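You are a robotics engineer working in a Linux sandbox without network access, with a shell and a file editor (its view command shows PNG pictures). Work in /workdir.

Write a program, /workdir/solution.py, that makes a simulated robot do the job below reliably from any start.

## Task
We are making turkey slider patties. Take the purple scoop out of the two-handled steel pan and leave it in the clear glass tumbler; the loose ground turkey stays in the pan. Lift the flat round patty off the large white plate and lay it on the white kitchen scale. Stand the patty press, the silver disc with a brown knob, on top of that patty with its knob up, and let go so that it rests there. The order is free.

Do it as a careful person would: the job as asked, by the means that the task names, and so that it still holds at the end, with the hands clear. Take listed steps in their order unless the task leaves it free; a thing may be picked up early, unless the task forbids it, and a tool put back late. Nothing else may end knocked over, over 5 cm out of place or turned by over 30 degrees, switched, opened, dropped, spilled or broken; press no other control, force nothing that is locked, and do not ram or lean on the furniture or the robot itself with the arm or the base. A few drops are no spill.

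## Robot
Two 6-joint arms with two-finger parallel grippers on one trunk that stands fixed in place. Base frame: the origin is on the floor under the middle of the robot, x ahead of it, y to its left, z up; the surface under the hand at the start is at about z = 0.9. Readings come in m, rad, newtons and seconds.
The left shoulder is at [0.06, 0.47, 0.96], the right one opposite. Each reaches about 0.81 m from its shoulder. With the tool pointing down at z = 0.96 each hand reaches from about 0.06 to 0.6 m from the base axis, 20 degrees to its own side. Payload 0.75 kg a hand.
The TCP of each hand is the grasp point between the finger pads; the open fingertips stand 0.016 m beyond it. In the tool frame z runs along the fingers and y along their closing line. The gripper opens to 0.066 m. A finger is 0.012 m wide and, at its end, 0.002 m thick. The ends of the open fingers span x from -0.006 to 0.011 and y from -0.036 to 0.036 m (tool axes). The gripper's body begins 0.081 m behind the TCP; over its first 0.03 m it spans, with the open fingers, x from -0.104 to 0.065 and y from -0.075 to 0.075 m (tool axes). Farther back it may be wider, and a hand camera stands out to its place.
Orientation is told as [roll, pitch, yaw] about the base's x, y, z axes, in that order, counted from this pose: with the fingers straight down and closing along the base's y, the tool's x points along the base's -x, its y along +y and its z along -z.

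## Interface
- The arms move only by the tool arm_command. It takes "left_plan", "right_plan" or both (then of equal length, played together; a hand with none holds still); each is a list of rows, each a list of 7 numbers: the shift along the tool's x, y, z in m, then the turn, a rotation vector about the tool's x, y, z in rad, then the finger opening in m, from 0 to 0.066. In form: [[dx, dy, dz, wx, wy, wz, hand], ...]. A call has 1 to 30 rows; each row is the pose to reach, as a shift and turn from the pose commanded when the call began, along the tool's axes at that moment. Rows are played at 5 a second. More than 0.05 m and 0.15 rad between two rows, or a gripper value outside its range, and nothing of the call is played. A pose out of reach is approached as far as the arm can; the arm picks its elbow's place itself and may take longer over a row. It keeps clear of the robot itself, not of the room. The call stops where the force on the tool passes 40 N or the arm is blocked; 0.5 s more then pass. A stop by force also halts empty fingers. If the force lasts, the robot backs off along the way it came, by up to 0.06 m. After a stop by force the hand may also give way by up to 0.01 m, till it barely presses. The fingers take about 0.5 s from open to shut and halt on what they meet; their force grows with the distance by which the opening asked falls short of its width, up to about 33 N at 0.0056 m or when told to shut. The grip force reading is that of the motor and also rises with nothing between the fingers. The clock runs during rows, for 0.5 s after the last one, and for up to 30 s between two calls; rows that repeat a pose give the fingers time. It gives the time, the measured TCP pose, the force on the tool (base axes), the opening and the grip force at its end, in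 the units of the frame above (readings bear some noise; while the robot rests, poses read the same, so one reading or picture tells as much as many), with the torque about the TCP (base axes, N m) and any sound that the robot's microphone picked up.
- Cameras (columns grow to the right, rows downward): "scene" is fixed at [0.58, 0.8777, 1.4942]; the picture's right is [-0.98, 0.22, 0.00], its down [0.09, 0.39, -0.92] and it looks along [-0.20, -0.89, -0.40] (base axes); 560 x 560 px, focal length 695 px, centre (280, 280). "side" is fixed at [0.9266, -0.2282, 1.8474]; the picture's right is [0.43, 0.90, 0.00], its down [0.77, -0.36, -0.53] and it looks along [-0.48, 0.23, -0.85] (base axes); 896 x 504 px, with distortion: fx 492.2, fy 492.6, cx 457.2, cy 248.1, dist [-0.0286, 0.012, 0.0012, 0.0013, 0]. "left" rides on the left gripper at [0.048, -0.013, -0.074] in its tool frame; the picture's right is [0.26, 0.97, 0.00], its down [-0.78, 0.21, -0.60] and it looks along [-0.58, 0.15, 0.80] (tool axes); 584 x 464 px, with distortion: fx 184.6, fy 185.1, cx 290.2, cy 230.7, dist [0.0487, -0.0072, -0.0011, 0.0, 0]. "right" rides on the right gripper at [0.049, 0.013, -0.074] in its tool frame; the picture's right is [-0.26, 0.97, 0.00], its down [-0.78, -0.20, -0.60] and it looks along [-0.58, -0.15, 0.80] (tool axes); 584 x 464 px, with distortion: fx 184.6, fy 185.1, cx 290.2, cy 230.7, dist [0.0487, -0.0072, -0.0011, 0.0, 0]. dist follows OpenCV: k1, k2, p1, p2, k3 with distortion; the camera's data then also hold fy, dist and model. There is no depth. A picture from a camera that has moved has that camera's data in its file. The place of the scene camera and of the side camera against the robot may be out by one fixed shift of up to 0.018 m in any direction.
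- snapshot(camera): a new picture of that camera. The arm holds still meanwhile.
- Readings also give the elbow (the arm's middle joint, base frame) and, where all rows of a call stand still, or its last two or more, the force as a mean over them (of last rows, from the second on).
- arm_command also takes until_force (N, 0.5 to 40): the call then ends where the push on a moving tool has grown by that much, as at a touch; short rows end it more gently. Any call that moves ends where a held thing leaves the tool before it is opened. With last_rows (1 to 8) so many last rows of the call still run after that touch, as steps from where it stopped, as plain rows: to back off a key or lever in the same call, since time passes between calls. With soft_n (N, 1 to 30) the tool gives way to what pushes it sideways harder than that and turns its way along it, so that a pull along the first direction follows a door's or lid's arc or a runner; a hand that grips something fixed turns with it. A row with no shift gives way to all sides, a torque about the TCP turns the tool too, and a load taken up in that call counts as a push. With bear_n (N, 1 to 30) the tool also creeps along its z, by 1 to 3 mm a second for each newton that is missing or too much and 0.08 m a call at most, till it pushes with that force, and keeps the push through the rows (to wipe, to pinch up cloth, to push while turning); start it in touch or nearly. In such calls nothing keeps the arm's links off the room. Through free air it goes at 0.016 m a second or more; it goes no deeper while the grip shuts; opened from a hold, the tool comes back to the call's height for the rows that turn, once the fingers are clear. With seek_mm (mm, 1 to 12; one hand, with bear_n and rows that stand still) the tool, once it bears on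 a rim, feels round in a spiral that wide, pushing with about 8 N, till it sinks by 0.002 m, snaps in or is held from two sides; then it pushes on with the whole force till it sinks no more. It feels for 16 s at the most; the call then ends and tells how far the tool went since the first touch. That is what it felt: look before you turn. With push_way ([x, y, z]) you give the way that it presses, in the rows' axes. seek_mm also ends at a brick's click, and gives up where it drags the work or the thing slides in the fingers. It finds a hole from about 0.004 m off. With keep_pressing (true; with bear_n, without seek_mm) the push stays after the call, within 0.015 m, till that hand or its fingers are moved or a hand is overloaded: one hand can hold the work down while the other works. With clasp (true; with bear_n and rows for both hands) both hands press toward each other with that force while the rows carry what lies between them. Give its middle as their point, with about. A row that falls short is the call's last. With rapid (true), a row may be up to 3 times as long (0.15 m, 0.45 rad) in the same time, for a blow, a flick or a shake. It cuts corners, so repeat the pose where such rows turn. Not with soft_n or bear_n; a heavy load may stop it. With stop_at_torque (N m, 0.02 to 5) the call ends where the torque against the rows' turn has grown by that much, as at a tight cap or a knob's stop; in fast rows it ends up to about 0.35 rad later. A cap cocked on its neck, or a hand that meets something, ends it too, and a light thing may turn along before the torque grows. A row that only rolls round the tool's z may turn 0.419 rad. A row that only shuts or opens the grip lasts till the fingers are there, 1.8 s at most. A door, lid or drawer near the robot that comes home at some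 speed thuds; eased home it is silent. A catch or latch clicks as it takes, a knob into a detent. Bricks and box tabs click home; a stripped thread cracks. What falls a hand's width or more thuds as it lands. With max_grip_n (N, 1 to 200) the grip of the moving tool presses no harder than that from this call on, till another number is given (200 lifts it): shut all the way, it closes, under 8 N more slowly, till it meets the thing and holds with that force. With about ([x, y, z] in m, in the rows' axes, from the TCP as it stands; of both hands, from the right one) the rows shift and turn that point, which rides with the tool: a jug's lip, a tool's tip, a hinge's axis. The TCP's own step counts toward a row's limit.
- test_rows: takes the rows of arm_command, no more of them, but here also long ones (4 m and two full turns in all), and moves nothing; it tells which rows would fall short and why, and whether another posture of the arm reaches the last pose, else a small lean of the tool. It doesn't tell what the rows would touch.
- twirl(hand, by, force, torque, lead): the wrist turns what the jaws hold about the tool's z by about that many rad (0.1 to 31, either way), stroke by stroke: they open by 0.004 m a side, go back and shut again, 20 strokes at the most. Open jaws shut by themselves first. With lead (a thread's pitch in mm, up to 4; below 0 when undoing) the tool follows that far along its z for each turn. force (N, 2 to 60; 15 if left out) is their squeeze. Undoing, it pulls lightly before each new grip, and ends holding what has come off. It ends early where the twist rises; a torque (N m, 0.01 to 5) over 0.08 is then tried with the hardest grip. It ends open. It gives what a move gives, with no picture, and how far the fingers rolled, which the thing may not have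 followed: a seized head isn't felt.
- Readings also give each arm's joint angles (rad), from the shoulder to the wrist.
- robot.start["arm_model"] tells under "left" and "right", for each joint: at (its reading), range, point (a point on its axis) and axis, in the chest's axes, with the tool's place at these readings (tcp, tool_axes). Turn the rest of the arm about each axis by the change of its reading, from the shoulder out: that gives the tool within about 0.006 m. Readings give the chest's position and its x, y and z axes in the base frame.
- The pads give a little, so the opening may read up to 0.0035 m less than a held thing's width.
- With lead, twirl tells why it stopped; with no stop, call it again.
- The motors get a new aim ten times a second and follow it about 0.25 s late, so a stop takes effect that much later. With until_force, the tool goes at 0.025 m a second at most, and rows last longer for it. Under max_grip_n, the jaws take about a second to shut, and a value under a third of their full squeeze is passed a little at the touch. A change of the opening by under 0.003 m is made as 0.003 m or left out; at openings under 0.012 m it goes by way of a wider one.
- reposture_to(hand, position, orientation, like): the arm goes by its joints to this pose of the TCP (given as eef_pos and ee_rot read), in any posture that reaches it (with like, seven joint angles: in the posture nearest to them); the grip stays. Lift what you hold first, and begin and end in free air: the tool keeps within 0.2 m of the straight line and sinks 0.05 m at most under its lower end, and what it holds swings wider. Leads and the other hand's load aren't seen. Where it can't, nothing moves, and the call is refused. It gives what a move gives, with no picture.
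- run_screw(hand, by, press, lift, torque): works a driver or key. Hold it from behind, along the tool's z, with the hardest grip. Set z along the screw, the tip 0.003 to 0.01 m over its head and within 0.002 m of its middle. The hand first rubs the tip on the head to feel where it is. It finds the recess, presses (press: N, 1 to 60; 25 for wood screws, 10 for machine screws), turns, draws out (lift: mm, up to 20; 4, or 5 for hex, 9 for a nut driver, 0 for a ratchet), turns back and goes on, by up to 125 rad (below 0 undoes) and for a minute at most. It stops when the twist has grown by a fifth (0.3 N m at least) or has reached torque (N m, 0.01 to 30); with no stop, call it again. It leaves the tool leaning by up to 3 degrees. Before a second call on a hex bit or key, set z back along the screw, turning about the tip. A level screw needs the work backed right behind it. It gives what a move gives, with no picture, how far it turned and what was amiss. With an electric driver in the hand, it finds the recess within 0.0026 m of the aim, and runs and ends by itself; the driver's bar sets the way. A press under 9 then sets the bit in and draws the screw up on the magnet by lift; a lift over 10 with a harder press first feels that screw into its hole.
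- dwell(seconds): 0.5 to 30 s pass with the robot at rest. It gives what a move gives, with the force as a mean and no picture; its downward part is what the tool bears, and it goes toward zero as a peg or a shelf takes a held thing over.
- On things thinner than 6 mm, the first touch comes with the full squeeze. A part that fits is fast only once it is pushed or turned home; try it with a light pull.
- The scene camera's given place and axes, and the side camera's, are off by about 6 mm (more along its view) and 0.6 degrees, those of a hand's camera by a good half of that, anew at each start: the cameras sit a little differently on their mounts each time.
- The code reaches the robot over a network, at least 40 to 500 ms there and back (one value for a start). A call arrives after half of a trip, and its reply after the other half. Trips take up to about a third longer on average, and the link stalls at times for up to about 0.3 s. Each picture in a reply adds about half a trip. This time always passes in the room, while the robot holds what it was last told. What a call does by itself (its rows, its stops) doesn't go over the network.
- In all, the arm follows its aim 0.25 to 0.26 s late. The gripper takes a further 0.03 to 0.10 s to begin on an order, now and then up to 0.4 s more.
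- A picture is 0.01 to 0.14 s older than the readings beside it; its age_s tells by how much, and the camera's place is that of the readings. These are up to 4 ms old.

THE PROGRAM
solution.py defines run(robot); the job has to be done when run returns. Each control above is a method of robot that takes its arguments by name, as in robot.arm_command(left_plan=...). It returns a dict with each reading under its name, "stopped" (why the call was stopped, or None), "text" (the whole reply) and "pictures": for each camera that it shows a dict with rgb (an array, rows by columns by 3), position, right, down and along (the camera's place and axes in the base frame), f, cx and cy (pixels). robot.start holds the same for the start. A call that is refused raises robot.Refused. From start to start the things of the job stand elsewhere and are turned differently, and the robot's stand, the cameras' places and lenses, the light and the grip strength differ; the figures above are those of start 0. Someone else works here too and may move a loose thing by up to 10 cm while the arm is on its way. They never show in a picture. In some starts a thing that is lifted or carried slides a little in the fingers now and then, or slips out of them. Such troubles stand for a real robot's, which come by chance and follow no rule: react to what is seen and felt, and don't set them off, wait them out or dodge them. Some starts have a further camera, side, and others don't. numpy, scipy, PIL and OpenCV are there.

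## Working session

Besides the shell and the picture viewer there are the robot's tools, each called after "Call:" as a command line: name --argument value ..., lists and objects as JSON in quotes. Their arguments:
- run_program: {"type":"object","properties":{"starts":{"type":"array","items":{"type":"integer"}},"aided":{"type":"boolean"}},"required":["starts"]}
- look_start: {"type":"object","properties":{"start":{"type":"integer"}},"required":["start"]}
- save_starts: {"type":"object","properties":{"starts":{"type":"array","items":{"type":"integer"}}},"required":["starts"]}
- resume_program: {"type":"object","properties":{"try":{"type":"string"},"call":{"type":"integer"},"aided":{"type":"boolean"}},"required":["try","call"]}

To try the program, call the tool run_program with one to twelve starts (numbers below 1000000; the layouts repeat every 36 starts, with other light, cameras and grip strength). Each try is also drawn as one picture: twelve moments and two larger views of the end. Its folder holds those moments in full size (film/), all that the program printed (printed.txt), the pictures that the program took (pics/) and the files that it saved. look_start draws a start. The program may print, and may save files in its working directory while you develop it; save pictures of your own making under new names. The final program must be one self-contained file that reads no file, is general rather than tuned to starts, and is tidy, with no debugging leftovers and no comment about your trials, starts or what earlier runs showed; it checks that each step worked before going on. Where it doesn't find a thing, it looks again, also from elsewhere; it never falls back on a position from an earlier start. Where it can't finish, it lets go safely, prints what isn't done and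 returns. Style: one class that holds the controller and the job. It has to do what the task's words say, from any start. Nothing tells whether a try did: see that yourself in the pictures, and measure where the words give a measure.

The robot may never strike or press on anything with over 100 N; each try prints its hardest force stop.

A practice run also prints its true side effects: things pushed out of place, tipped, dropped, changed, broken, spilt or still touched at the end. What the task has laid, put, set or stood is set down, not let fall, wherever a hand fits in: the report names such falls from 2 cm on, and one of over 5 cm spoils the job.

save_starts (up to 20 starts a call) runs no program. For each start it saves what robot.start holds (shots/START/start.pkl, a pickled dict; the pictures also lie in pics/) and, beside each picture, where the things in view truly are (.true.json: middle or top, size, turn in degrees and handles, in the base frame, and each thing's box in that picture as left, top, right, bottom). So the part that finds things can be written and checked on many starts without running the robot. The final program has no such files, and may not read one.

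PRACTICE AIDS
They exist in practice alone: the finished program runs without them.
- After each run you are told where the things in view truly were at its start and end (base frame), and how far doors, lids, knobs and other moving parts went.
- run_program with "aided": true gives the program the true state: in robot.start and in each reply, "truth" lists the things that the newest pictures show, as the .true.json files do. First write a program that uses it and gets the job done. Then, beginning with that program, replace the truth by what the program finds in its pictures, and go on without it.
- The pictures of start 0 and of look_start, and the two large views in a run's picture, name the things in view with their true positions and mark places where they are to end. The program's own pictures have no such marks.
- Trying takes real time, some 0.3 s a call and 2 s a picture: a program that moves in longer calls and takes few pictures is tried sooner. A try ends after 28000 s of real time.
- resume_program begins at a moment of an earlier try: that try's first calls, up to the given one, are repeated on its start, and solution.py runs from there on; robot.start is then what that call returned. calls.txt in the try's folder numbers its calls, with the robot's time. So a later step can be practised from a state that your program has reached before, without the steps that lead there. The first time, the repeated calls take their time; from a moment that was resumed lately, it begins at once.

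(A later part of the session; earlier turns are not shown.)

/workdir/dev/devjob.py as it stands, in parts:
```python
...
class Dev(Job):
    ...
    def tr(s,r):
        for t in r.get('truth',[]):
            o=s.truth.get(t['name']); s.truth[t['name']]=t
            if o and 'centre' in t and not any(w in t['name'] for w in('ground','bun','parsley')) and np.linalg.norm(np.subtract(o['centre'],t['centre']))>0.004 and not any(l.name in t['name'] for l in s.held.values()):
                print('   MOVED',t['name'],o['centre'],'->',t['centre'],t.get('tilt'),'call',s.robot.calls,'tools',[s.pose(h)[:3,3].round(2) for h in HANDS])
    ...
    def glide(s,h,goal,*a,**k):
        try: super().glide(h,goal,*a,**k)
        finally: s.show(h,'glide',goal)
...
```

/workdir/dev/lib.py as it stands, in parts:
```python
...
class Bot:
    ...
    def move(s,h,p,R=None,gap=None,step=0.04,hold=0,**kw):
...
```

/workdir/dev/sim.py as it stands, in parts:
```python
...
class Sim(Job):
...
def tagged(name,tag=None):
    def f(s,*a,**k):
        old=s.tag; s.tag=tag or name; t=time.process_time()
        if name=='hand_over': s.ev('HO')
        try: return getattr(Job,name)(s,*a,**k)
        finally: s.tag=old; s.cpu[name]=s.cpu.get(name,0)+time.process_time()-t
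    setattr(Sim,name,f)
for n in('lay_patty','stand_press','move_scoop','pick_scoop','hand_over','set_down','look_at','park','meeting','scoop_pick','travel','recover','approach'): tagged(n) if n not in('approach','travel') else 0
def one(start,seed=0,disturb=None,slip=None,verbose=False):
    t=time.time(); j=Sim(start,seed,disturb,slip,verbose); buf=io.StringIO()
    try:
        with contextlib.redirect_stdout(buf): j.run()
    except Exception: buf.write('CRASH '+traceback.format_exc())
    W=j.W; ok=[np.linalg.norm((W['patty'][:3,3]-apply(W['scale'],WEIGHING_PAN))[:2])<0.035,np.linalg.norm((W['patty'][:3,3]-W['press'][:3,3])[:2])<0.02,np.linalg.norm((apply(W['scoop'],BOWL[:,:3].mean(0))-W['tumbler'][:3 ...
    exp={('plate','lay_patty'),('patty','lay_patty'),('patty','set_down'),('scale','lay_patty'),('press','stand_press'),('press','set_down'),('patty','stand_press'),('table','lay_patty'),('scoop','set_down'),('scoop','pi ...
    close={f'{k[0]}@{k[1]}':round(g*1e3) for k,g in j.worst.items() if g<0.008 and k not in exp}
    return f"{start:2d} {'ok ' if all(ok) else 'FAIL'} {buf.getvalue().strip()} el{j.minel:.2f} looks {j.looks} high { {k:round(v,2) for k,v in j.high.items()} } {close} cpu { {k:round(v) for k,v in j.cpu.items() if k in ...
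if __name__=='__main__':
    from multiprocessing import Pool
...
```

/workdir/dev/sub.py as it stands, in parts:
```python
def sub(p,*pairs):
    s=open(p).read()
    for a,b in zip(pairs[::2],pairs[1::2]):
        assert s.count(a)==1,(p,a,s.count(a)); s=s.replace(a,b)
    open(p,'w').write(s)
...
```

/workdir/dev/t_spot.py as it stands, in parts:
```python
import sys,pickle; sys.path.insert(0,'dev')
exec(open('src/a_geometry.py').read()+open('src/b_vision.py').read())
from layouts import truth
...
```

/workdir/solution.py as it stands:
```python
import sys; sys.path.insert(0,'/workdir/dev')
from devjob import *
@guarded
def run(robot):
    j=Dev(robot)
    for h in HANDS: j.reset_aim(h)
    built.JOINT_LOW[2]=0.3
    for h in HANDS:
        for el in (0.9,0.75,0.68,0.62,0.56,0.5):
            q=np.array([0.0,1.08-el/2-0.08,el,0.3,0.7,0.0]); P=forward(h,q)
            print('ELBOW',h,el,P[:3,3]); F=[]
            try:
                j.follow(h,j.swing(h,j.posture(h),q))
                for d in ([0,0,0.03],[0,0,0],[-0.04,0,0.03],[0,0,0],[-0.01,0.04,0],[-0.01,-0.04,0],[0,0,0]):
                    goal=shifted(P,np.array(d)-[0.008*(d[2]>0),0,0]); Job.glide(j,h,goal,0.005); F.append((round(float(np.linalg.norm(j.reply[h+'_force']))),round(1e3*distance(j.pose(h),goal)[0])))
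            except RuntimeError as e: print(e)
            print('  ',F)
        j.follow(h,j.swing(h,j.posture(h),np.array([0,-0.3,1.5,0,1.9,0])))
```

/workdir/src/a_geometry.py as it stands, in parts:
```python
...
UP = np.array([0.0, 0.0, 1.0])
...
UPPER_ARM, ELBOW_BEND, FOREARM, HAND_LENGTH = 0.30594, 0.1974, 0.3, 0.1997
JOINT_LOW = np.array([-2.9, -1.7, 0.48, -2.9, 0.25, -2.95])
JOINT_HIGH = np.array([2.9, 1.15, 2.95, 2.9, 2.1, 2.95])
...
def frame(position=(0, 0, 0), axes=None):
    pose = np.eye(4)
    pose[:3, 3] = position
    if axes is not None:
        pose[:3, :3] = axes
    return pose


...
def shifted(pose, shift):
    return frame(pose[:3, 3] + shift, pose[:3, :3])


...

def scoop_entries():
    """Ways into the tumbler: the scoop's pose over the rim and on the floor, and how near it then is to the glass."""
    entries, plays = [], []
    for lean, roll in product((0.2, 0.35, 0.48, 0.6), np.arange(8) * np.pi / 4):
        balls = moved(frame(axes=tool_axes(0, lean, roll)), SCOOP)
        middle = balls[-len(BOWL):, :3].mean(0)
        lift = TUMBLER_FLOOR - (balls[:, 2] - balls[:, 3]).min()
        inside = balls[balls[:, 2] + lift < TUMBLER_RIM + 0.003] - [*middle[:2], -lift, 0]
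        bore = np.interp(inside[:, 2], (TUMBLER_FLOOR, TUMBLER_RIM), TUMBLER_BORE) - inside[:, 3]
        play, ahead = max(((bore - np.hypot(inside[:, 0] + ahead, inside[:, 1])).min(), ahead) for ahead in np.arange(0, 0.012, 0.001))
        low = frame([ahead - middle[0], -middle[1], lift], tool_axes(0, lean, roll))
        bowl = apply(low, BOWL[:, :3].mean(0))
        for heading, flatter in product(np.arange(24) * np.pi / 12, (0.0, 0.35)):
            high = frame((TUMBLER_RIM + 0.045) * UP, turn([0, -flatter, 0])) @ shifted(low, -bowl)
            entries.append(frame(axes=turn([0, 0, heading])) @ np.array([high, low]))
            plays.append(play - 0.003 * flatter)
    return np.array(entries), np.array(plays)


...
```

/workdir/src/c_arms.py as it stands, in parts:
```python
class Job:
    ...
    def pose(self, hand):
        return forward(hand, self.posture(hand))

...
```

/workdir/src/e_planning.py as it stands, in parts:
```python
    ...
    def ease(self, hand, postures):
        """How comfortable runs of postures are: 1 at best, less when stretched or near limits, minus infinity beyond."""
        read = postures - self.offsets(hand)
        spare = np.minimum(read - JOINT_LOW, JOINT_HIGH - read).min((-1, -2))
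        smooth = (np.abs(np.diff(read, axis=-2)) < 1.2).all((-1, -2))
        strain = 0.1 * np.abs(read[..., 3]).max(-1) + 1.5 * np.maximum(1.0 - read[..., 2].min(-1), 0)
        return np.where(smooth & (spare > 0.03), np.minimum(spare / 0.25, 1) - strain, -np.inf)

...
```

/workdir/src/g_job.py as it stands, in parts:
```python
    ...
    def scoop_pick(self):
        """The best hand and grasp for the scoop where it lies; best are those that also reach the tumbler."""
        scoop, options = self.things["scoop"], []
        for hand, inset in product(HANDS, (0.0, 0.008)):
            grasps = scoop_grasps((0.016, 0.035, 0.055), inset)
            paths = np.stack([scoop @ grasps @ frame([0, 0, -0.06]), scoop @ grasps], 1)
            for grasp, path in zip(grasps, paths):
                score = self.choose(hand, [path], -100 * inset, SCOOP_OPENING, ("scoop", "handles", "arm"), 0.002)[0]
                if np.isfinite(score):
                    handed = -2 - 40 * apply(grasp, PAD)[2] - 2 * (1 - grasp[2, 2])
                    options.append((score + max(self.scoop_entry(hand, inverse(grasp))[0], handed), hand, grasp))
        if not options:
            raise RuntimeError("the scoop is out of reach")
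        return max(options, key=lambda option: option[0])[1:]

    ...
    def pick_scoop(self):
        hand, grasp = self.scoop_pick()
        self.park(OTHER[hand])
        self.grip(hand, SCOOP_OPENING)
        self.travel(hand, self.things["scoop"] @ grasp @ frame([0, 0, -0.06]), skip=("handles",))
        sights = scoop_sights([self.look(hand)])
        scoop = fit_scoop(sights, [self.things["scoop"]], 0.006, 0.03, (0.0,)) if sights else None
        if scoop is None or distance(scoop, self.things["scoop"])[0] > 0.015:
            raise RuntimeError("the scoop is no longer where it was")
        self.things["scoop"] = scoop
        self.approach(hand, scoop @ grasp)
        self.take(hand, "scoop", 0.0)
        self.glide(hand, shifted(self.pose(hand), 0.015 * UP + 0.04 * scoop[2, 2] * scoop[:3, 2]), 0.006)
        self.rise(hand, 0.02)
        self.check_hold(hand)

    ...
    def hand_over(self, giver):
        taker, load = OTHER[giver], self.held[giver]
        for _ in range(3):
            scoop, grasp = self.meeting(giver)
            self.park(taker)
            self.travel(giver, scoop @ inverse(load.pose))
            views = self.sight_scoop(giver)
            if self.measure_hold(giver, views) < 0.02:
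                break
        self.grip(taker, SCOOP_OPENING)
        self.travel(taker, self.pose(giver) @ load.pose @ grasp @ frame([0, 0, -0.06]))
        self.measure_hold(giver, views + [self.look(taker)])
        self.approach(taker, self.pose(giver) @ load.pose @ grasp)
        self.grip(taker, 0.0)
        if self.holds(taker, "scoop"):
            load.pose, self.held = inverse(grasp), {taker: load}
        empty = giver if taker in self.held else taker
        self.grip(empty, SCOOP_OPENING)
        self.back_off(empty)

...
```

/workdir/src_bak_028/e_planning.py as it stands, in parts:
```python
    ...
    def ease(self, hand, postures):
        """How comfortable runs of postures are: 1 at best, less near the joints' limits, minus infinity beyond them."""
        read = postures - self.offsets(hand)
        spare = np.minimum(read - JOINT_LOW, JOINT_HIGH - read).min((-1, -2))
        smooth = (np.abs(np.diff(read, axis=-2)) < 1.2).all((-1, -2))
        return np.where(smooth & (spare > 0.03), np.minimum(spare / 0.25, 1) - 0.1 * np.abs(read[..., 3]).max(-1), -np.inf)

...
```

```bash
cd /workdir; for s in 5 6 27; do echo == $s; cut -c1-200 runs/028_start$s/log.txt | sed 's/stopped in row/row/; s/the force on the tool passed its limit at/F/; s/(the readings.*\[array/ [/'; done
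```

```text
== 5
ELBOW left 0.9 [0.7322 0.432  1.1169]
   [(9, 9), (7, 1), (24, 1), (26, 1), (28, 2), (21, 1), (25, 0)]
ELBOW left 0.75 [0.7522 0.432  1.1357]
   [(9, 3), (8, 2), (26, 2), (29, 1), (26, 2), (22, 3), (20, 1)]
ELBOW left 0.68 [0.7602 0.432  1.1441]
   MOVED ramekin [0.9, 0.61, 0.923] -> [1.08, 0.64, 0.923] 0 call 24 tools [array([0.75, 0.47, 1.14]), array([ 0.27, -0.11,  1.18])]
   MOVED ramekin [1.08, 0.64, 0.923] -> [0.9, 0.61, 0.923] 0 call 25 tools [array([0.75, 0.39, 1.14]), array([ 0.27, -0.11,  1.18])]
   [(24, 2), (33, 1), (28, 1), (21, 1), (29, 1), (17, 1), (30, 2)]
ELBOW left 0.62 [0.7664 0.432  1.1512]
   MOVED ramekin [0.9, 0.61, 0.923] -> [1.08, 0.64, 0.923] 0 call 32 tools [array([0.76, 0.47, 1.15]), array([ 0.27, -0.11,  1.18])]
   MOVED ramekin [1.08, 0.64, 0.923] -> [0.9, 0.61, 0.923] 0 call 33 tools [array([0.76, 0.39, 1.15]), array([ 0.27, -0.11,  1.18])]
   [(31, 1), (34, 2), (28, 1), (31, 2), (29, 3), (27, 1), (31, 1)]
ELBOW left 0.56 [0.7719 0.432  1.158 ]
   MOVED ramekin [0.9, 0.61, 0.923] -> [1.08, 0.64, 0.923] 0 call 40 tools [array([0.76, 0.47, 1.16]), array([ 0.27, -0.11,  1.18])]
   MOVED ramekin [1.08, 0.64, 0.923] -> [0.9, 0.61, 0.923] 0 call 41 tools [array([0.76, 0.39, 1.16]), array([ 0.27, -0.11,  1.18])]
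   [(25, 1), (33, 2), (30, 1), (31, 2), (29, 2), (10, 2), (31, 2)]
ELBOW left 0.5 [0.7768 0.432  1.1647]
a straight move is out of the left arm's reach
   []
ELBOW right 0.9 [ 0.7322 -0.432   1.1169]
   [(9, 8), (6, 3), (27, 2), (28, 2), (25, 2), (15, 2), (27, 1)]
ELBOW right 0.75 [ 0.7522 -0.432   1.1357]
   [(33, 1), (11, 5), (30, 3), (32, 2), (29, 2), (29, 1), (33, 1)]
ELBOW right 0.68 [ 0.7602 -0.432   1.1441]
   [(35, 1), (38, 2), (28, 3), (34, 1), (37, 4), (22, 2), (35, 0)]
ELBOW right 0.62 [ 0.7664 -0.432   1.1512]
   STOP row 8 (right hand): F 40 N (the reading [array([ 0.  ,  0.69,  0.61,  0.29,  0.71, -0.  ])]
   [(33, 2), (39, 1), (32, 1), (35, 1), (39, 1), (30, 1), (35, 1)]
ELBOW right 0.56 [ 0.7719 -0.432   1.158 ]
   STOP row 3 (right hand): F 40 N (the reading [array([-0.  ,  0.69,  0.6 ,  0.3 ,  0.69, -0.01])]
   STOP row 4 (right hand): F 40 N (the reading [array([-0.  ,  0.67,  0.62,  0.31,  0.69, -0.01])]
   [(31, 2), (38, 1), (33, 1), (35, 1), (39, 2), (32, 2), (35, 1)]
ELBOW right 0.5 [ 0.7768 -0.432   1.1647]
a straight move is out of the right arm's reach
   []
== 6
ELBOW left 0.9 [0.7322 0.432  1.1169]
   [(12, 5), (9, 5), (28, 1), (31, 1), (33, 5), (30, 2), (31, 2)]
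ELBOW left 0.75 [0.7522 0.432  1.1357]
   [(10, 5), (8, 2), (31, 1), (34, 4), (33, 3), (24, 3), (35, 2)]
ELBOW left 0.68 [0.7602 0.432  1.1441]
   STOP row 3 (left hand): F 40 N  [([0.  , 0.63, 0.73, 0.3 , 0.69, 0.01])]
   STOP row 4 (left hand): F 40 N  [([-0.02,  0.65,  0.7 ,  0.33,  0.69, -0.04])]
   [(36, 2), (12, 3), (32, 2), (36, 2), (37, 5), (35, 4), (35, 2)]
ELBOW left 0.62 [0.7664 0.432  1.1512]
   STOP row 4 (left hand): F 40 N  [([0.  , 0.71, 0.53, 0.27, 0.76, 0.03])]
   STOP row 4 (left hand): F 40 N  [([-0.  ,  0.71,  0.56,  0.29,  0.75,  0.02])]
   STOP row 4 (left hand): F 40 N  [([-0.  ,  0.7 ,  0.59,  0.3 ,  0.72,  0.01])]
the left arm is held up
   [(37, 1)]
ELBOW left 0.56 [0.7719 0.432  1.158 ]
   STOP row 6 (left hand): F 40 N  [([-0.  ,  0.72,  0.53,  0.3 ,  0.72,  0.  ])]
   STOP row 2 (left hand): F 40 N  [([-0.  ,  0.71,  0.57,  0.31,  0.69, -0.01])]
   STOP row 3 (left hand): F 40 N  [([-0.  ,  0.68,  0.61,  0.3 ,  0.67, -0.01])]
   STOP row 4 (left hand): F 40 N  [([-0.  ,  0.66,  0.65,  0.31,  0.66, -0.02])]
the left arm is held up
   [(31, 2), (39, 4)]
ELBOW left 0.5 [0.7768 0.432  1.1647]
a straight move is out of the left arm's reach
   []
ELBOW right 0.9 [ 0.7322 -0.432   1.1169]
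   [(9, 10), (32, 1), (27, 2), (32, 2), (33, 3), (12, 1), (31, 2)]
ELBOW right 0.75 [ 0.7522 -0.432   1.1357]
   [(27, 1), (11, 2), (32, 3), (34, 3), (24, 2), (33, 1), (36, 1)]
ELBOW right 0.68 [ 0.7602 -0.432   1.1441]
   [(34, 1), (7, 4), (31, 6), (36, 2), (38, 2), (23, 1), (37, 1)]
ELBOW right 0.62 [ 0.7664 -0.432   1.1512]
   STOP row 4 (right hand): F 40 N (the reading [array([0.  , 0.71, 0.51, 0.27, 0.79, 0.04])]
   STOP row 4 (right hand): F 40 N (the reading [array([0.  , 0.7 , 0.53, 0.28, 0.78, 0.04])]
   STOP row 5 (right hand): F 40 N (the reading [array([0.  , 0.7 , 0.54, 0.27, 0.77, 0.04])]
the right arm is held up
   [(36, 1)]
ELBOW right 0.56 [ 0.7719 -0.432   1.158 ]
   STOP row 7 (right hand): F 40 N (the reading [array([0.  , 0.73, 0.51, 0.29, 0.74, 0.02])]
   STOP row 4 (right hand): F 40 N (the reading [array([0.  , 0.73, 0.52, 0.29, 0.73, 0.01])]
   STOP row 3 (right hand): F 40 N (the reading [array([0.  , 0.72, 0.54, 0.3 , 0.72, 0.  ])]
the right arm is held up
   [(6, 4)]
ELBOW right 0.5 [ 0.7768 -0.432   1.1647]
a straight move is out of the right arm's reach
   []
== 27
ELBOW left 0.9 [0.7322 0.432  1.1169]
   MOVED ramekin [0.95, 0.46, 0.923] -> [1.13, 0.49, 0.923] 0 call 7 tools [array([0.73, 0.43, 1.11]), array([ 0.3 , -0.2 ,  1.18])]
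   MOVED ramekin [1.13, 0.49, 0.923] -> [0.95, 0.46, 0.923] 0 call 8 tools [array([0.72, 0.47, 1.11]), array([ 0.3 , -0.2 ,  1.18])]
   [(11, 8), (34, 2), (27, 3), (30, 5), (29, 2), (27, 3), (30, 3)]
ELBOW left 0.75 [0.7522 0.432  1.1357]
   MOVED ramekin [0.95, 0.46, 0.923] -> [1.13, 0.49, 0.923] 0 call 11 tools [array([0.75, 0.43, 1.13]), array([ 0.3 , -0.2 ,  1.18])]
   MOVED ramekin [1.13, 0.49, 0.923] -> [0.95, 0.46, 0.923] 0 call 12 tools [array([0.75, 0.43, 1.17]), array([ 0.3 , -0.2 ,  1.18])]
   MOVED ramekin [0.95, 0.46, 0.923] -> [1.13, 0.49, 0.923] 0 call 13 tools [array([0.75, 0.43, 1.13]), array([ 0.3 , -0.2 ,  1.18])]
   MOVED ramekin [1.13, 0.49, 0.923] -> [0.95, 0.46, 0.923] 0 call 14 tools [array([0.7 , 0.43, 1.16]), array([ 0.3 , -0.2 ,  1.18])]
   MOVED ramekin [0.95, 0.46, 0.923] -> [1.13, 0.49, 0.923] 0 call 15 tools [array([0.75, 0.43, 1.14]), array([ 0.3 , -0.2 ,  1.18])]
   MOVED ramekin [1.13, 0.49, 0.923] -> [0.95, 0.46, 0.923] 0 call 16 tools [array([0.74, 0.47, 1.13]), array([ 0.3 , -0.2 ,  1.18])]
   MOVED ramekin [0.95, 0.46, 0.923] -> [1.13, 0.49, 0.923] 0 call 16 tools [array([0.74, 0.47, 1.13]), array([ 0.3 , -0.2 ,  1.18])]
   MOVED ramekin [1.13, 0.49, 0.923] -> [0.95, 0.46, 0.923] 0 call 17 tools [array([0.74, 0.39, 1.14]), array([ 0.3 , -0.2 ,  1.18])]
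   MOVED ramekin [0.95, 0.46, 0.923] -> [1.13, 0.49, 0.923] 0 call 18 tools [array([0.75, 0.43, 1.14]), array([ 0.3 , -0.2 ,  1.18])]
   [(36, 2), (8, 3), (31, 4), (34, 5), (24, 3), (32, 3), (34, 1)]
ELBOW left 0.68 [0.7602 0.432  1.1441]
   MOVED ramekin [1.13, 0.49, 0.923] -> [0.95, 0.46, 0.923] 0 call 19 tools [array([0.76, 0.43, 1.14]), array([ 0.3 , -0.2 ,  1.18])]
   MOVED ramekin [0.95, 0.46, 0.923] -> [1.13, 0.49, 0.923] 0 call 19 tools [array([0.76, 0.43, 1.14]), array([ 0.3 , -0.2 ,  1.18])]
   MOVED ramekin [1.13, 0.49, 0.923] -> [0.95, 0.46, 0.923] 0 call 20 tools [array([0.75, 0.43, 1.18]), array([ 0.3 , -0.2 ,  1.18])]
   STOP row 3 (left hand): F 40 N  [([-0.  ,  0.66,  0.59,  0.27,  0.79,  0.05])]
   MOVED ramekin [0.95, 0.46, 0.923] -> [1.13, 0.49, 0.923] 0 call 23 tools [array([0.76, 0.43, 1.14]), array([ 0.3 , -0.2 ,  1.18])]
   MOVED ramekin [1.13, 0.49, 0.923] -> [0.95, 0.46, 0.923] 0 call 24 tools [array([0.71, 0.43, 1.18]), array([ 0.3 , -0.2 ,  1.18])]
   MOVED ramekin [0.95, 0.46, 0.923] -> [1.13, 0.49, 0.923] 0 call 25 tools [array([0.76, 0.43, 1.14]), array([ 0.3 , -0.2 ,  1.18])]
   MOVED ramekin [1.13, 0.49, 0.923] -> [0.95, 0.46, 0.923] 0 call 26 tools [array([0.75, 0.47, 1.14]), array([ 0.3 , -0.2 ,  1.18])]
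   MOVED ramekin [0.95, 0.46, 0.923] -> [1.13, 0.49, 0.923] 0 call 26 tools [array([0.75, 0.47, 1.14]), array([ 0.3 , -0.2 ,  1.18])]
   MOVED ramekin [1.13, 0.49, 0.923] -> [0.95, 0.46, 0.923] 0 call 27 tools [array([0.75, 0.39, 1.15]), array([ 0.3 , -0.2 ,  1.18])]
   MOVED ramekin [0.95, 0.46, 0.923] -> [1.13, 0.49, 0.923] 0 call 28 tools [array([0.76, 0.43, 1.14]), array([ 0.3 , -0.2 ,  1.18])]
   [(37, 3), (36, 1), (31, 2), (36, 2), (33, 2), (34, 4), (36, 2)]
ELBOW left 0.62 [0.7664 0.432  1.1512]
   MOVED ramekin [1.13, 0.49, 0.923] -> [0.95, 0.46, 0.923] 0 call 29 tools [array([0.77, 0.43, 1.15]), array([ 0.3 , -0.2 ,  1.18])]
   MOVED ramekin [0.95, 0.46, 0.923] -> [1.13, 0.49, 0.923] 0 call 29 tools [array([0.77, 0.43, 1.15]), array([ 0.3 , -0.2 ,  1.18])]
   MOVED ramekin [1.13, 0.49, 0.923] -> [0.95, 0.46, 0.923] 0 call 30 tools [array([0.76, 0.43, 1.18]), array([ 0.3 , -0.2 ,  1.18])]
   STOP row 4 (left hand): F 40 N  [([-0.  ,  0.7 ,  0.54,  0.28,  0.77,  0.03])]
   MOVED ramekin [0.95, 0.46, 0.923] -> [1.13, 0.49, 0.923] 0 call 33 tools [array([0.77, 0.43, 1.16]), array([ 0.3 , -0.2 ,  1.18])]
   MOVED ramekin [1.13, 0.49, 0.923] -> [0.95, 0.46, 0.923] 0 call 34 tools [array([0.76, 0.43, 1.16]), array([ 0.3 , -0.2 ,  1.18])]
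   MOVED ramekin [0.95, 0.46, 0.923] -> [1.13, 0.49, 0.923] 0 call 34 tools [array([0.76, 0.43, 1.16]), array([ 0.3 , -0.2 ,  1.18])]
   STOP row 3 (left hand): F 40 N  [([-0.  ,  0.67,  0.64,  0.31,  0.69, -0.01])]
   MOVED ramekin [1.13, 0.49, 0.923] -> [0.95, 0.46, 0.923] 0 call 35 tools [array([0.76, 0.43, 1.16]), array([ 0.3 , -0.2 ,  1.18])]
   MOVED ramekin [0.95, 0.46, 0.923] -> [1.13, 0.49, 0.923] 0 call 35 tools [array([0.76, 0.43, 1.16]), array([ 0.3 , -0.2 ,  1.18])]
   MOVED ramekin [1.13, 0.49, 0.923] -> [0.95, 0.46, 0.923] 0 call 36 tools [array([0.72, 0.43, 1.18]), array([ 0.3 , -0.2 ,  1.18])]
   MOVED ramekin [0.95, 0.46, 0.923] -> [1.13, 0.49, 0.923] 0 call 37 tools [array([0.77, 0.43, 1.15]), array([ 0.3 , -0.2 ,  1.18])]
   MOVED ramekin [1.13, 0.49, 0.923] -> [0.95, 0.46, 0.923] 0 call 38 tools [array([0.76, 0.44, 1.15]), array([ 0.3 , -0.2 ,  1.18])]
   MOVED ramekin [0.95, 0.46, 0.923] -> [1.13, 0.49, 0.923] 0 call 38 tools [array([0.76, 0.44, 1.15]), array([ 0.3 , -0.2 ,  1.18])]
   STOP row 4 (left hand): F 40 N  [([-0.02,  0.67,  0.67,  0.34,  0.68, -0.04])]
   MOVED ramekin [1.13, 0.49, 0.923] -> [0.95, 0.46, 0.923] 0 call 39 tools [array([0.76, 0.44, 1.15]), array([ 0.3 , -0.2 ,  1.18])]
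   MOVED ramekin [0.95, 0.46, 0.923] -> [1.13, 0.49, 0.923] 0 call 39 tools [array([0.76, 0.44, 1.15]), array([ 0.3 , -0.2 ,  1.18])]
   MOVED ramekin [1.13, 0.49, 0.923] -> [0.95, 0.46, 0.923] 0 call 40 tools [array([0.76, 0.47, 1.15]), array([ 0.3 , -0.2 ,  1.18])]
   MOVED ramekin [0.95, 0.46, 0.923] -> [1.13, 0.49, 0.923] 0 call 40 tools [array([0.76, 0.47, 1.15]), array([ 0.3 , -0.2 ,  1.18])]
   MOVED ramekin [1.13, 0.49, 0.923] -> [0.95, 0.46, 0.923] 0 call 41 tools [array([0.75, 0.39, 1.15]), array([ 0.3 , -0.2 ,  1.18])]
   MOVED ramekin [0.95, 0.46, 0.923] -> [1.13, 0.49, 0.923] 0 call 42 tools [array([0.77, 0.43, 1.15]), array([ 0.3 , -0.2 ,  1.18])]
   [(34, 6), (36, 5), (9, 2), (37, 2), (38, 4), (32, 3), (36, 2)]
ELBOW left 0.56 [0.7719 0.432  1.158 ]
   MOVED ramekin [1.13, 0.49, 0.923] -> [0.95, 0.46, 0.923] 0 call 43 tools [array([0.77, 0.43, 1.16]), array([ 0.3 , -0.2 ,  1.18])]
   MOVED ramekin [0.95, 0.46, 0.923] -> [1.13, 0.49, 0.923] 0 call 43 tools [array([0.77, 0.43, 1.16]), array([ 0.3 , -0.2 ,  1.18])]
   MOVED ramekin [1.13, 0.49, 0.923] -> [0.95, 0.46, 0.923] 0 call 44 tools [array([0.77, 0.43, 1.19]), array([ 0.3 , -0.2 ,  1.18])]
   MOVED ramekin [0.95, 0.46, 0.923] -> [1.13, 0.49, 0.923] 0 call 45 tools [array([0.77, 0.43, 1.16]), array([ 0.3 , -0.2 ,  1.18])]
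   STOP row 7 (left hand): F 40 N  [([0.  , 0.74, 0.53, 0.29, 0.73, 0.02])]
   MOVED ramekin [1.13, 0.49, 0.923] -> [0.95, 0.46, 0.923] 0 call 46 tools [array([0.77, 0.43, 1.16]), array([ 0.3 , -0.2 ,  1.18])]
   MOVED ramekin [0.95, 0.46, 0.923] -> [1.13, 0.49, 0.923] 0 call 46 tools [array([0.77, 0.43, 1.16]), array([ 0.3 , -0.2 ,  1.18])]
   MOVED ramekin [1.13, 0.49, 0.923] -> [0.95, 0.46, 0.923] 0 call 47 tools [array([0.77, 0.43, 1.16]), array([ 0.3 , -0.2 ,  1.18])]
   MOVED ramekin [0.95, 0.46, 0.923] -> [1.13, 0.49, 0.923] 0 call 47 tools [array([0.77, 0.43, 1.16]), array([ 0.3 , -0.2 ,  1.18])]
   STOP row 3 (left hand): F 40 N  [([-0.  ,  0.72,  0.55,  0.29,  0.71,  0.  ])]
   MOVED ramekin [1.13, 0.49, 0.923] -> [0.95, 0.46, 0.923] 0 call 48 tools [array([0.77, 0.43, 1.16]), array([ 0.3 , -0.2 ,  1.18])]
   MOVED ramekin [0.95, 0.46, 0.923] -> [1.13, 0.49, 0.923] 0 call 48 tools [array([0.77, 0.43, 1.16]), array([ 0.3 , -0.2 ,  1.18])]
   MOVED ramekin [1.13, 0.49, 0.923] -> [0.95, 0.46, 0.923] 0 call 49 tools [array([0.77, 0.43, 1.16]), array([ 0.3 , -0.2 ,  1.18])]
   MOVED ramekin [0.95, 0.46, 0.923] -> [1.13, 0.49, 0.923] 0 call 49 tools [array([0.77, 0.43, 1.16]), array([ 0.3 , -0.2 ,  1.18])]
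   MOVED ramekin [1.13, 0.49, 0.923] -> [0.95, 0.46, 0.923] 0 call 50 tools [array([0.77, 0.43, 1.16]), array([ 0.3 , -0.2 ,  1.18])]
   MOVED ramekin [0.95, 0.46, 0.923] -> [1.13, 0.49, 0.923] 0 call 50 tools [array([0.77, 0.43, 1.16]), array([ 0.3 , -0.2 ,  1.18])]
   STOP row 3 (left hand): F 40 N  [([-0.  ,  0.68,  0.6 ,  0.3 ,  0.69, -0.01])]
   MOVED ramekin [1.13, 0.49, 0.923] -> [0.95, 0.46, 0.923] 0 call 51 tools [array([0.77, 0.43, 1.16]), array([ 0.3 , -0.2 ,  1.18])]
   MOVED ramekin [0.95, 0.46, 0.923] -> [1.13, 0.49, 0.923] 0 call 51 tools [array([0.77, 0.43, 1.16]), array([ 0.3 , -0.2 ,  1.18])]
   MOVED ramekin [1.13, 0.49, 0.923] -> [0.95, 0.46, 0.923] 0 call 52 tools [array([0.76, 0.43, 1.17]), array([ 0.3 , -0.2 ,  1.18])]
   STOP row 4 (left hand): F 40 N  [([-0.  ,  0.66,  0.64,  0.3 ,  0.68, -0.01])]
   MOVED ramekin [0.95, 0.46, 0.923] -> [1.13, 0.49, 0.923] 0 call 55 tools [array([0.77, 0.43, 1.16]), array([ 0.3 , -0.2 ,  1.18])]
   MOVED ramekin [1.13, 0.49, 0.923] -> [0.95, 0.46, 0.923] 0 call 56 tools [array([0.77, 0.45, 1.16]), array([ 0.3 , -0.2 ,  1.18])]
   MOVED ramekin [0.95, 0.46, 0.923] -> [1.13, 0.49, 0.923] 0 call 56 tools [array([0.77, 0.45, 1.16]), array([ 0.3 , -0.2 ,  1.18])]
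   STOP row 4 (left hand): F 40 N  [([-0.02,  0.68,  0.63,  0.34,  0.67, -0.06])]
   MOVED ramekin [1.13, 0.49, 0.923] -> [0.95, 0.46, 0.923] 0 call 57 tools [array([0.77, 0.44, 1.16]), array([ 0.3 , -0.2 ,  1.18])]
   MOVED ramekin [0.95, 0.46, 0.923] -> [1.13, 0.49, 0.923] 0 call 57 tools [array([0.77, 0.44, 1.16]), array([ 0.3 , -0.2 ,  1.18])]
   MOVED ramekin [1.13, 0.49, 0.923] -> [0.95, 0.46, 0.923] 0 call 58 tools [array([0.77, 0.45, 1.16]), array([ 0.3 , -0.2 ,  1.18])]
   MOVED ramekin [0.95, 0.46, 0.923] -> [1.13, 0.49, 0.923] 0 call 58 tools [array([0.77, 0.45, 1.16]), array([ 0.3 , -0.2 ,  1.18])]
   STOP row 5 (left hand): F 40 N  [([-0.03,  0.67,  0.64,  0.36,  0.67, -0.07])]
   MOVED ramekin [1.13, 0.49, 0.923] -> [0.95, 0.46, 0.923] 0 call 59 tools [array([0.77, 0.45, 1.16]), array([ 0.3 , -0.2 ,  1.18])]
   MOVED ramekin [0.95, 0.46, 0.923] -> [1.13, 0.49, 0.923] 0 call 59 tools [array([0.77, 0.45, 1.16]), array([ 0.3 , -0.2 ,  1.18])]
   MOVED ramekin [1.13, 0.49, 0.923] -> [0.95, 0.46, 0.923] 0 call 60 tools [array([0.76, 0.47, 1.15]), array([ 0.3 , -0.2 ,  1.18])]
   MOVED ramekin [0.95, 0.46, 0.923] -> [1.13, 0.49, 0.923] 0 call 60 tools [array([0.76, 0.47, 1.15]), array([ 0.3 , -0.2 ,  1.18])]
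   MOVED ramekin [1.13, 0.49, 0.923] -> [0.95, 0.46, 0.923] 0 call 61 tools [array([0.76, 0.39, 1.16]), array([ 0.3 , -0.2 ,  1.18])]
   MOVED ramekin [0.95, 0.46, 0.923] -> [1.13, 0.49, 0.923] 0 call 62 tools [array([0.77, 0.43, 1.16]), array([ 0.3 , -0.2 ,  1.18])]
   [(27, 3), (6, 1), (33, 2), (37, 7), (25, 3), (36, 4), (38, 2)]
ELBOW left 0.5 [0.7768 0.432  1.1647]
   MOVED ramekin [1.13, 0.49, 0.923] -> [0.95, 0.46, 0.923] 0 call 63 tools [array([0.78, 0.43, 1.16]), array([ 0.3 , -0.2 ,  1.18])]
   MOVED ramekin [0.95, 0.46, 0.923] -> [1.13, 0.49, 0.923] 0 call 63 tools [array([0.78, 0.43, 1.16]), array([ 0.3 , -0.2 ,  1.18])]
a straight move is out of the left arm's reach
   []
ELBOW right 0.9 [ 0.7322 -0.432   1.1169]
   [(10, 16), (35, 2), (27, 3), (29, 6), (33, 1), (22, 1), (28, 2)]
ELBOW right 0.75 [ 0.7522 -0.432   1.1357]
   [(10, 4), (36, 5), (30, 3), (35, 3), (37, 3), (28, 2), (33, 2)]
ELBOW right 0.68 [ 0.7602 -0.432   1.1441]
   [(29, 8), (34, 3), (31, 1), (36, 8), (9, 4), (24, 3), (31, 2)]
ELBOW right 0.62 [ 0.7664 -0.432   1.1512]
   STOP row 4 (right hand): F 40 N (the reading [array([-0.  ,  0.69,  0.56,  0.28,  0.76,  0.02])]
   STOP row 3 (right hand): F 40 N (the reading [array([-0.  ,  0.66,  0.65,  0.31,  0.7 , -0.01])]
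   STOP row 4 (right hand): F 40 N (the reading [array([0.02, 0.68, 0.64, 0.27, 0.68, 0.02])]
   STOP row 5 (right hand): F 40 N (the reading [array([0.03, 0.67, 0.66, 0.26, 0.68, 0.04])]
   STOP row 5 (right hand): F 40 N (the reading [array([0.05, 0.66, 0.68, 0.24, 0.67, 0.07])]
the right arm is held up
   [(32, 4), (17, 7), (33, 3), (37, 6)]
ELBOW right 0.56 [ 0.7719 -0.432   1.158 ]
   STOP row 5 (right hand): F 40 N (the reading [array([-0.  ,  0.73,  0.53,  0.29,  0.74,  0.01])]
   STOP row 2 (right hand): F 40 N (the reading [array([-0.  ,  0.7 ,  0.58,  0.3 ,  0.69,  0.  ])]
   STOP row 4 (right hand): F 40 N (the reading [array([-0.  ,  0.66,  0.65,  0.31,  0.66, -0.01])]
   STOP row 4 (right hand): F 40 N (the reading [array([-0.  ,  0.63,  0.69,  0.31,  0.65, -0.01])]
the right arm is held up
   [(29, 4), (39, 3)]
ELBOW right 0.5 [ 0.7768 -0.432   1.1647]
a straight move is out of the right arm's reach
   []
```

```bash
cd /workdir; cp dev/sol_full.py solution.py; python3 - <<'EOF'
import sys; sys.path.insert(0,'dev')
from sub import *
sub('dev/devjob.py',"not any(w in t['name'] for w in('ground','bun','parsley'))","any(w in t['name'] for w in('patty','tumbler','scoop','scale','steel','pan','board'))")
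sub('src/a_geometry.py','JOINT_LOW = np.array([-2.9, -1.7, 0.48,','''# The elbow stays well bent: in a stretched arm the joints' friction reads as a force and stops the move.
JOINT_LOW = np.array([-2.9, -1.7, 0.64,''')
sub('src/e_planning.py','''        strain = 0.1 * np.abs(read[..., 3]).max(-1) + 1.5 * np.maximum(1.0 - read[..., 2].min(-1), 0)
        return np.where(smooth & (spare > 0.03), np.minimum(spare / 0.25, 1) - strain, -np.inf)''','''        return np.where(smooth & (spare > 0.03), np.minimum(spare / 0.25, 1) - 0.1 * np.abs(read[..., 3]).max(-1), -np.inf)''',
'less when stretched or near limits, minus infinity beyond.','less near the joints\' limits, minus infinity beyond them.')
sub('src/c_arms.py','''        for _ in range(3):
            aims, way''','''        for _ in range(6):
            aims, way''')
g='src/g_job.py'
sub(g,'''            paths = np.stack([scoop @ grasps @ frame([0, 0, -0.06]), scoop @ grasps], 1)
''','''            paths = np.stack([scoop @ grasps @ frame([0, 0, -0.06]), scoop @ grasps, drawn_out(scoop) @ grasps], 1)
''','''        self.glide(hand, shifted(self.pose(hand), 0.015 * UP + 0.04 * scoop[2, 2] * scoop[:3, 2]), 0.006)
''','''        self.glide(hand, drawn_out(scoop) @ grasp, 0.006)
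''')
sub('src/a_geometry.py','def scoop_entries():','''def drawn_out(scoop):
    """The scoop's pose after a first pull up and along its handle."""
    return shifted(scoop, 0.015 * UP + 0.04 * scoop[2, 2] * scoop[:3, 2])


def scoop_entries():''')
sub('dev/sim.py',"    setattr(Sim,name,f)","    f.__name__=name; setattr(Sim,name,f)","+''.join('\\n      '+e for e in j.events if e!='HO')+(' HO' if 'HO' in j.events else '')","+(' HO' if 'HO' in j.events else '')+''.join('\\n      '+e for e in j.events if e!='HO')",
"('scoop','pick_scoop')}","('scoop','pick_scoop'),('table','stand_press')}")
EOF
./build.sh; export OMP_NUM_THREADS=1 OPENBLAS_NUM_THREADS=1; time python3 dev/sim.py | sed 's/looks [0-9]* //; s/[()]//g'
```

```text
 0 ok  Done. el0.90 high {patty: 0.05, press: 0.07, scoop: 0.25} {tumbler@move_scoop: 4} cpu {scoop_pick: 0} 3s
 1 ok  Done. el0.96 high {patty: 0.05, press: 0.07, scoop: 0.23} {} cpu {scoop_pick: 0} 2s
 2 ok  Done. el0.81 high {patty: 0.05, press: 0.07, scoop: 0.27} {} cpu {scoop_pick: 0} 3s
 3 ok  Done. el0.92 high {patty: 0.05, press: 0.07, scoop: 0.22} {tumbler@move_scoop: 3} cpu {scoop_pick: 0} 2s
 4 ok  Done. el0.93 high {patty: 0.05, press: 0.07, scoop: 0.29} {tumbler@move_scoop: 7} cpu {scoop_pick: 0} 2s
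 5 ok  Done. el0.74 high {patty: 0.05, press: 0.07, scoop: 0.41} {} cpu {scoop_pick: 0} 2s
 6 ok  Done. el0.81 high {patty: 0.05, press: 0.07, scoop: 0.24} {tumbler@move_scoop: 3} cpu {scoop_pick: 0, meeting: 19} 22s HO
 7 ok  Done. el0.96 high {patty: 0.05, press: 0.07, scoop: 0.22} {tumbler@move_scoop: 6} cpu {scoop_pick: 0} 2s
 8 ok  Done. el0.81 high {patty: 0.05, press: 0.07, scoop: 0.24} {pan@pick_scoop: 4, tumbler@move_scoop: 6} cpu {scoop_pick: 0, meeting: 19} 21s HO
 9 ok  Done. el0.91 high {patty: 0.05, press: 0.07, scoop: 0.22} {} cpu {scoop_pick: 0} 2s
10 ok  Done. el0.90 high {patty: 0.05, press: 0.07, scoop: 0.29} {tumbler@move_scoop: 7} cpu {scoop_pick: 0} 2s
11 ok  Done. el1.03 high {patty: 0.05, press: 0.07, scoop: 0.22} {tumbler@move_scoop: 4} cpu {scoop_pick: 0} 3s
12 ok  Done. el0.95 high {patty: 0.05, press: 0.07, scoop: 0.22} {tumbler@move_scoop: 6} cpu {scoop_pick: 0} 2s
13 ok  Done. el0.88 high {patty: 0.05, press: 0.07, scoop: 0.29} {tumbler@move_scoop: 8} cpu {scoop_pick: 0} 3s
14 ok  Done. el0.81 high {patty: 0.05, press: 0.07, scoop: 0.24} {pan@pick_scoop: 8, tumbler@move_scoop: 4} cpu {scoop_pick: 0, meeting: 19} 22s HO
15 ok  Done. el0.81 high {patty: 0.05, press: 0.07, scoop: 0.23} {tumbler@move_scoop: 3} cpu {scoop_pick: 0, meeting: 19} 22s HO
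16 ok  Done. el0.73 high {patty: 0.05, press: 0.07, scoop: 0.24} {} cpu {scoop_pick: 0} 2s
17 ok  Done. el0.88 high {patty: 0.05, press: 0.07, scoop: 0.23} {pan@pick_scoop: 7} cpu {scoop_pick: 0} 2s
18 ok  Done. el0.88 high {patty: 0.05, press: 0.07, scoop: 0.22} {} cpu {scoop_pick: 0} 2s
19 ok  Done. el0.81 high {patty: 0.05, press: 0.07, scoop: 0.23} {tumbler@move_scoop: 4} cpu {scoop_pick: 0, meeting: 19} 22s HO
20 ok  Done. el0.71 high {patty: 0.05, press: 0.07, scoop: 0.49} {} cpu {scoop_pick: 0} 2s
21 ok  Done. el0.81 high {patty: 0.05, press: 0.07, scoop: 0.31} {tumbler@move_scoop: 7} cpu {scoop_pick: 0} 2s
22 ok  Done. el1.06 high {patty: 0.05, press: 0.07, scoop: 0.24} {tumbler@move_scoop: 3} cpu {scoop_pick: 1} 3s
23 ok  Done. el0.84 high {patty: 0.05, press: 0.07, scoop: 0.24} {tumbler@move_scoop: 7} cpu {scoop_pick: 0} 2s
24 ok  Done. el0.94 high {patty: 0.05, press: 0.07, scoop: 0.22} {tumbler@move_scoop: 2} cpu {scoop_pick: 0} 2s
25 ok  Done. el0.81 high {patty: 0.05, press: 0.07, scoop: 0.31} {tumbler@move_scoop: 7} cpu {scoop_pick: 0} 2s
26 ok  Done. el0.81 high {patty: 0.05, press: 0.07, scoop: 0.23} {tumbler@move_scoop: 7} cpu {scoop_pick: 0} 2s
27 ok  Done. el0.87 high {patty: 0.05, press: 0.2, scoop: 0.22} {tumbler@move_scoop: 6} cpu {scoop_pick: 0} 3s
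28 ok  Done. el0.70 high {patty: 0.05, press: 0.07, scoop: 0.23} {table@set_down: 7, tumbler@move_scoop: 3} cpu {scoop_pick: 0} 2s
29 ok  Done. el0.70 high {patty: 0.05, press: 0.07, scoop: 0.51} {} cpu {scoop_pick: 0} 3s
30 ok  Done. el0.73 high {patty: 0.05, press: 0.07, scoop: 0.22} {table@set_down: 8, tumbler@move_scoop: 4} cpu {scoop_pick: 0} 2s
31 ok  Done. el0.94 high {patty: 0.05, press: 0.07, scoop: 0.29} {tumbler@move_scoop: 8} cpu {scoop_pick: 0} 3s
32 ok  Done. el0.93 high {patty: 0.05, press: 0.07, scoop: 0.22} {scale@stand_press: 7, tumbler@move_scoop: 7} cpu {scoop_pick: 0} 2s
33 ok  Done. el0.81 high {patty: 0.05, press: 0.07, scoop: 0.25} {tumbler@move_scoop: 7} cpu {scoop_pick: 0} 2s
34 ok  Done. el0.91 high {patty: 0.05, press: 0.07, scoop: 0.22} {} cpu {scoop_pick: 0} 2s
35 ok  Done. el1.02 high {patty: 0.05, press: 0.07, scoop: 0.23} {tumbler@move_scoop: 2} cpu {scoop_pick: 0} 3s
real	1m33.800s
user	3m3.642s
sys	0m0.230s
```

```bash
cd /workdir; ls; ls src dev; wc -l src/*.py; cat build.sh; cat solution.py
```

```text
build.sh
dev
pics
runs
shots
solution.py
src
src_bak_028
start0
dev:
__pycache__
built.py
bundle.py
crop.py
crops.py
data.py
devjob.py
kin.py
last.sh
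lastn.sh
layouts.py
lg.sh
lib.py
mont.py
pexp.py
queue.txt
replay.py
sim.py
sn.py
snaps.py
sol_full.py
sub.py
summ.py
t_dbg.py
t_ent.py
t_find.py
t_fric.py
t_glob.py
t_hand.py
t_ho.py
t_ik.py
t_inh.py
t_inh2.py
t_m.py
t_ov.py
t_ov2.py
t_own.py
t_plan.py
t_pur.py
t_rest.py
t_ring.py
t_roll.py
t_rz.py
t_shape.py
t_spot.py
t_sv.py
t_tum.py
tri.py
truepose.py

src:
a_geometry.py
b_vision.py
c_arms.py
d_calibration.py
e_planning.py
f_finding.py
g_job.py
h_run.py
  329 src/a_geometry.py
  202 src/b_vision.py
  138 src/c_arms.py
   95 src/d_calibration.py
  107 src/e_planning.py
  117 src/f_finding.py
  316 src/g_job.py
   69 src/h_run.py
 1373 total
#!/bin/bash
cd /workdir; cat src/[a-z]_*.py > dev/built.py
import sys; sys.path.insert(0,'/workdir/dev')
from devjob import *
@guarded
def run(robot):
    built.TRIES=3
    Dev(robot).run()
```

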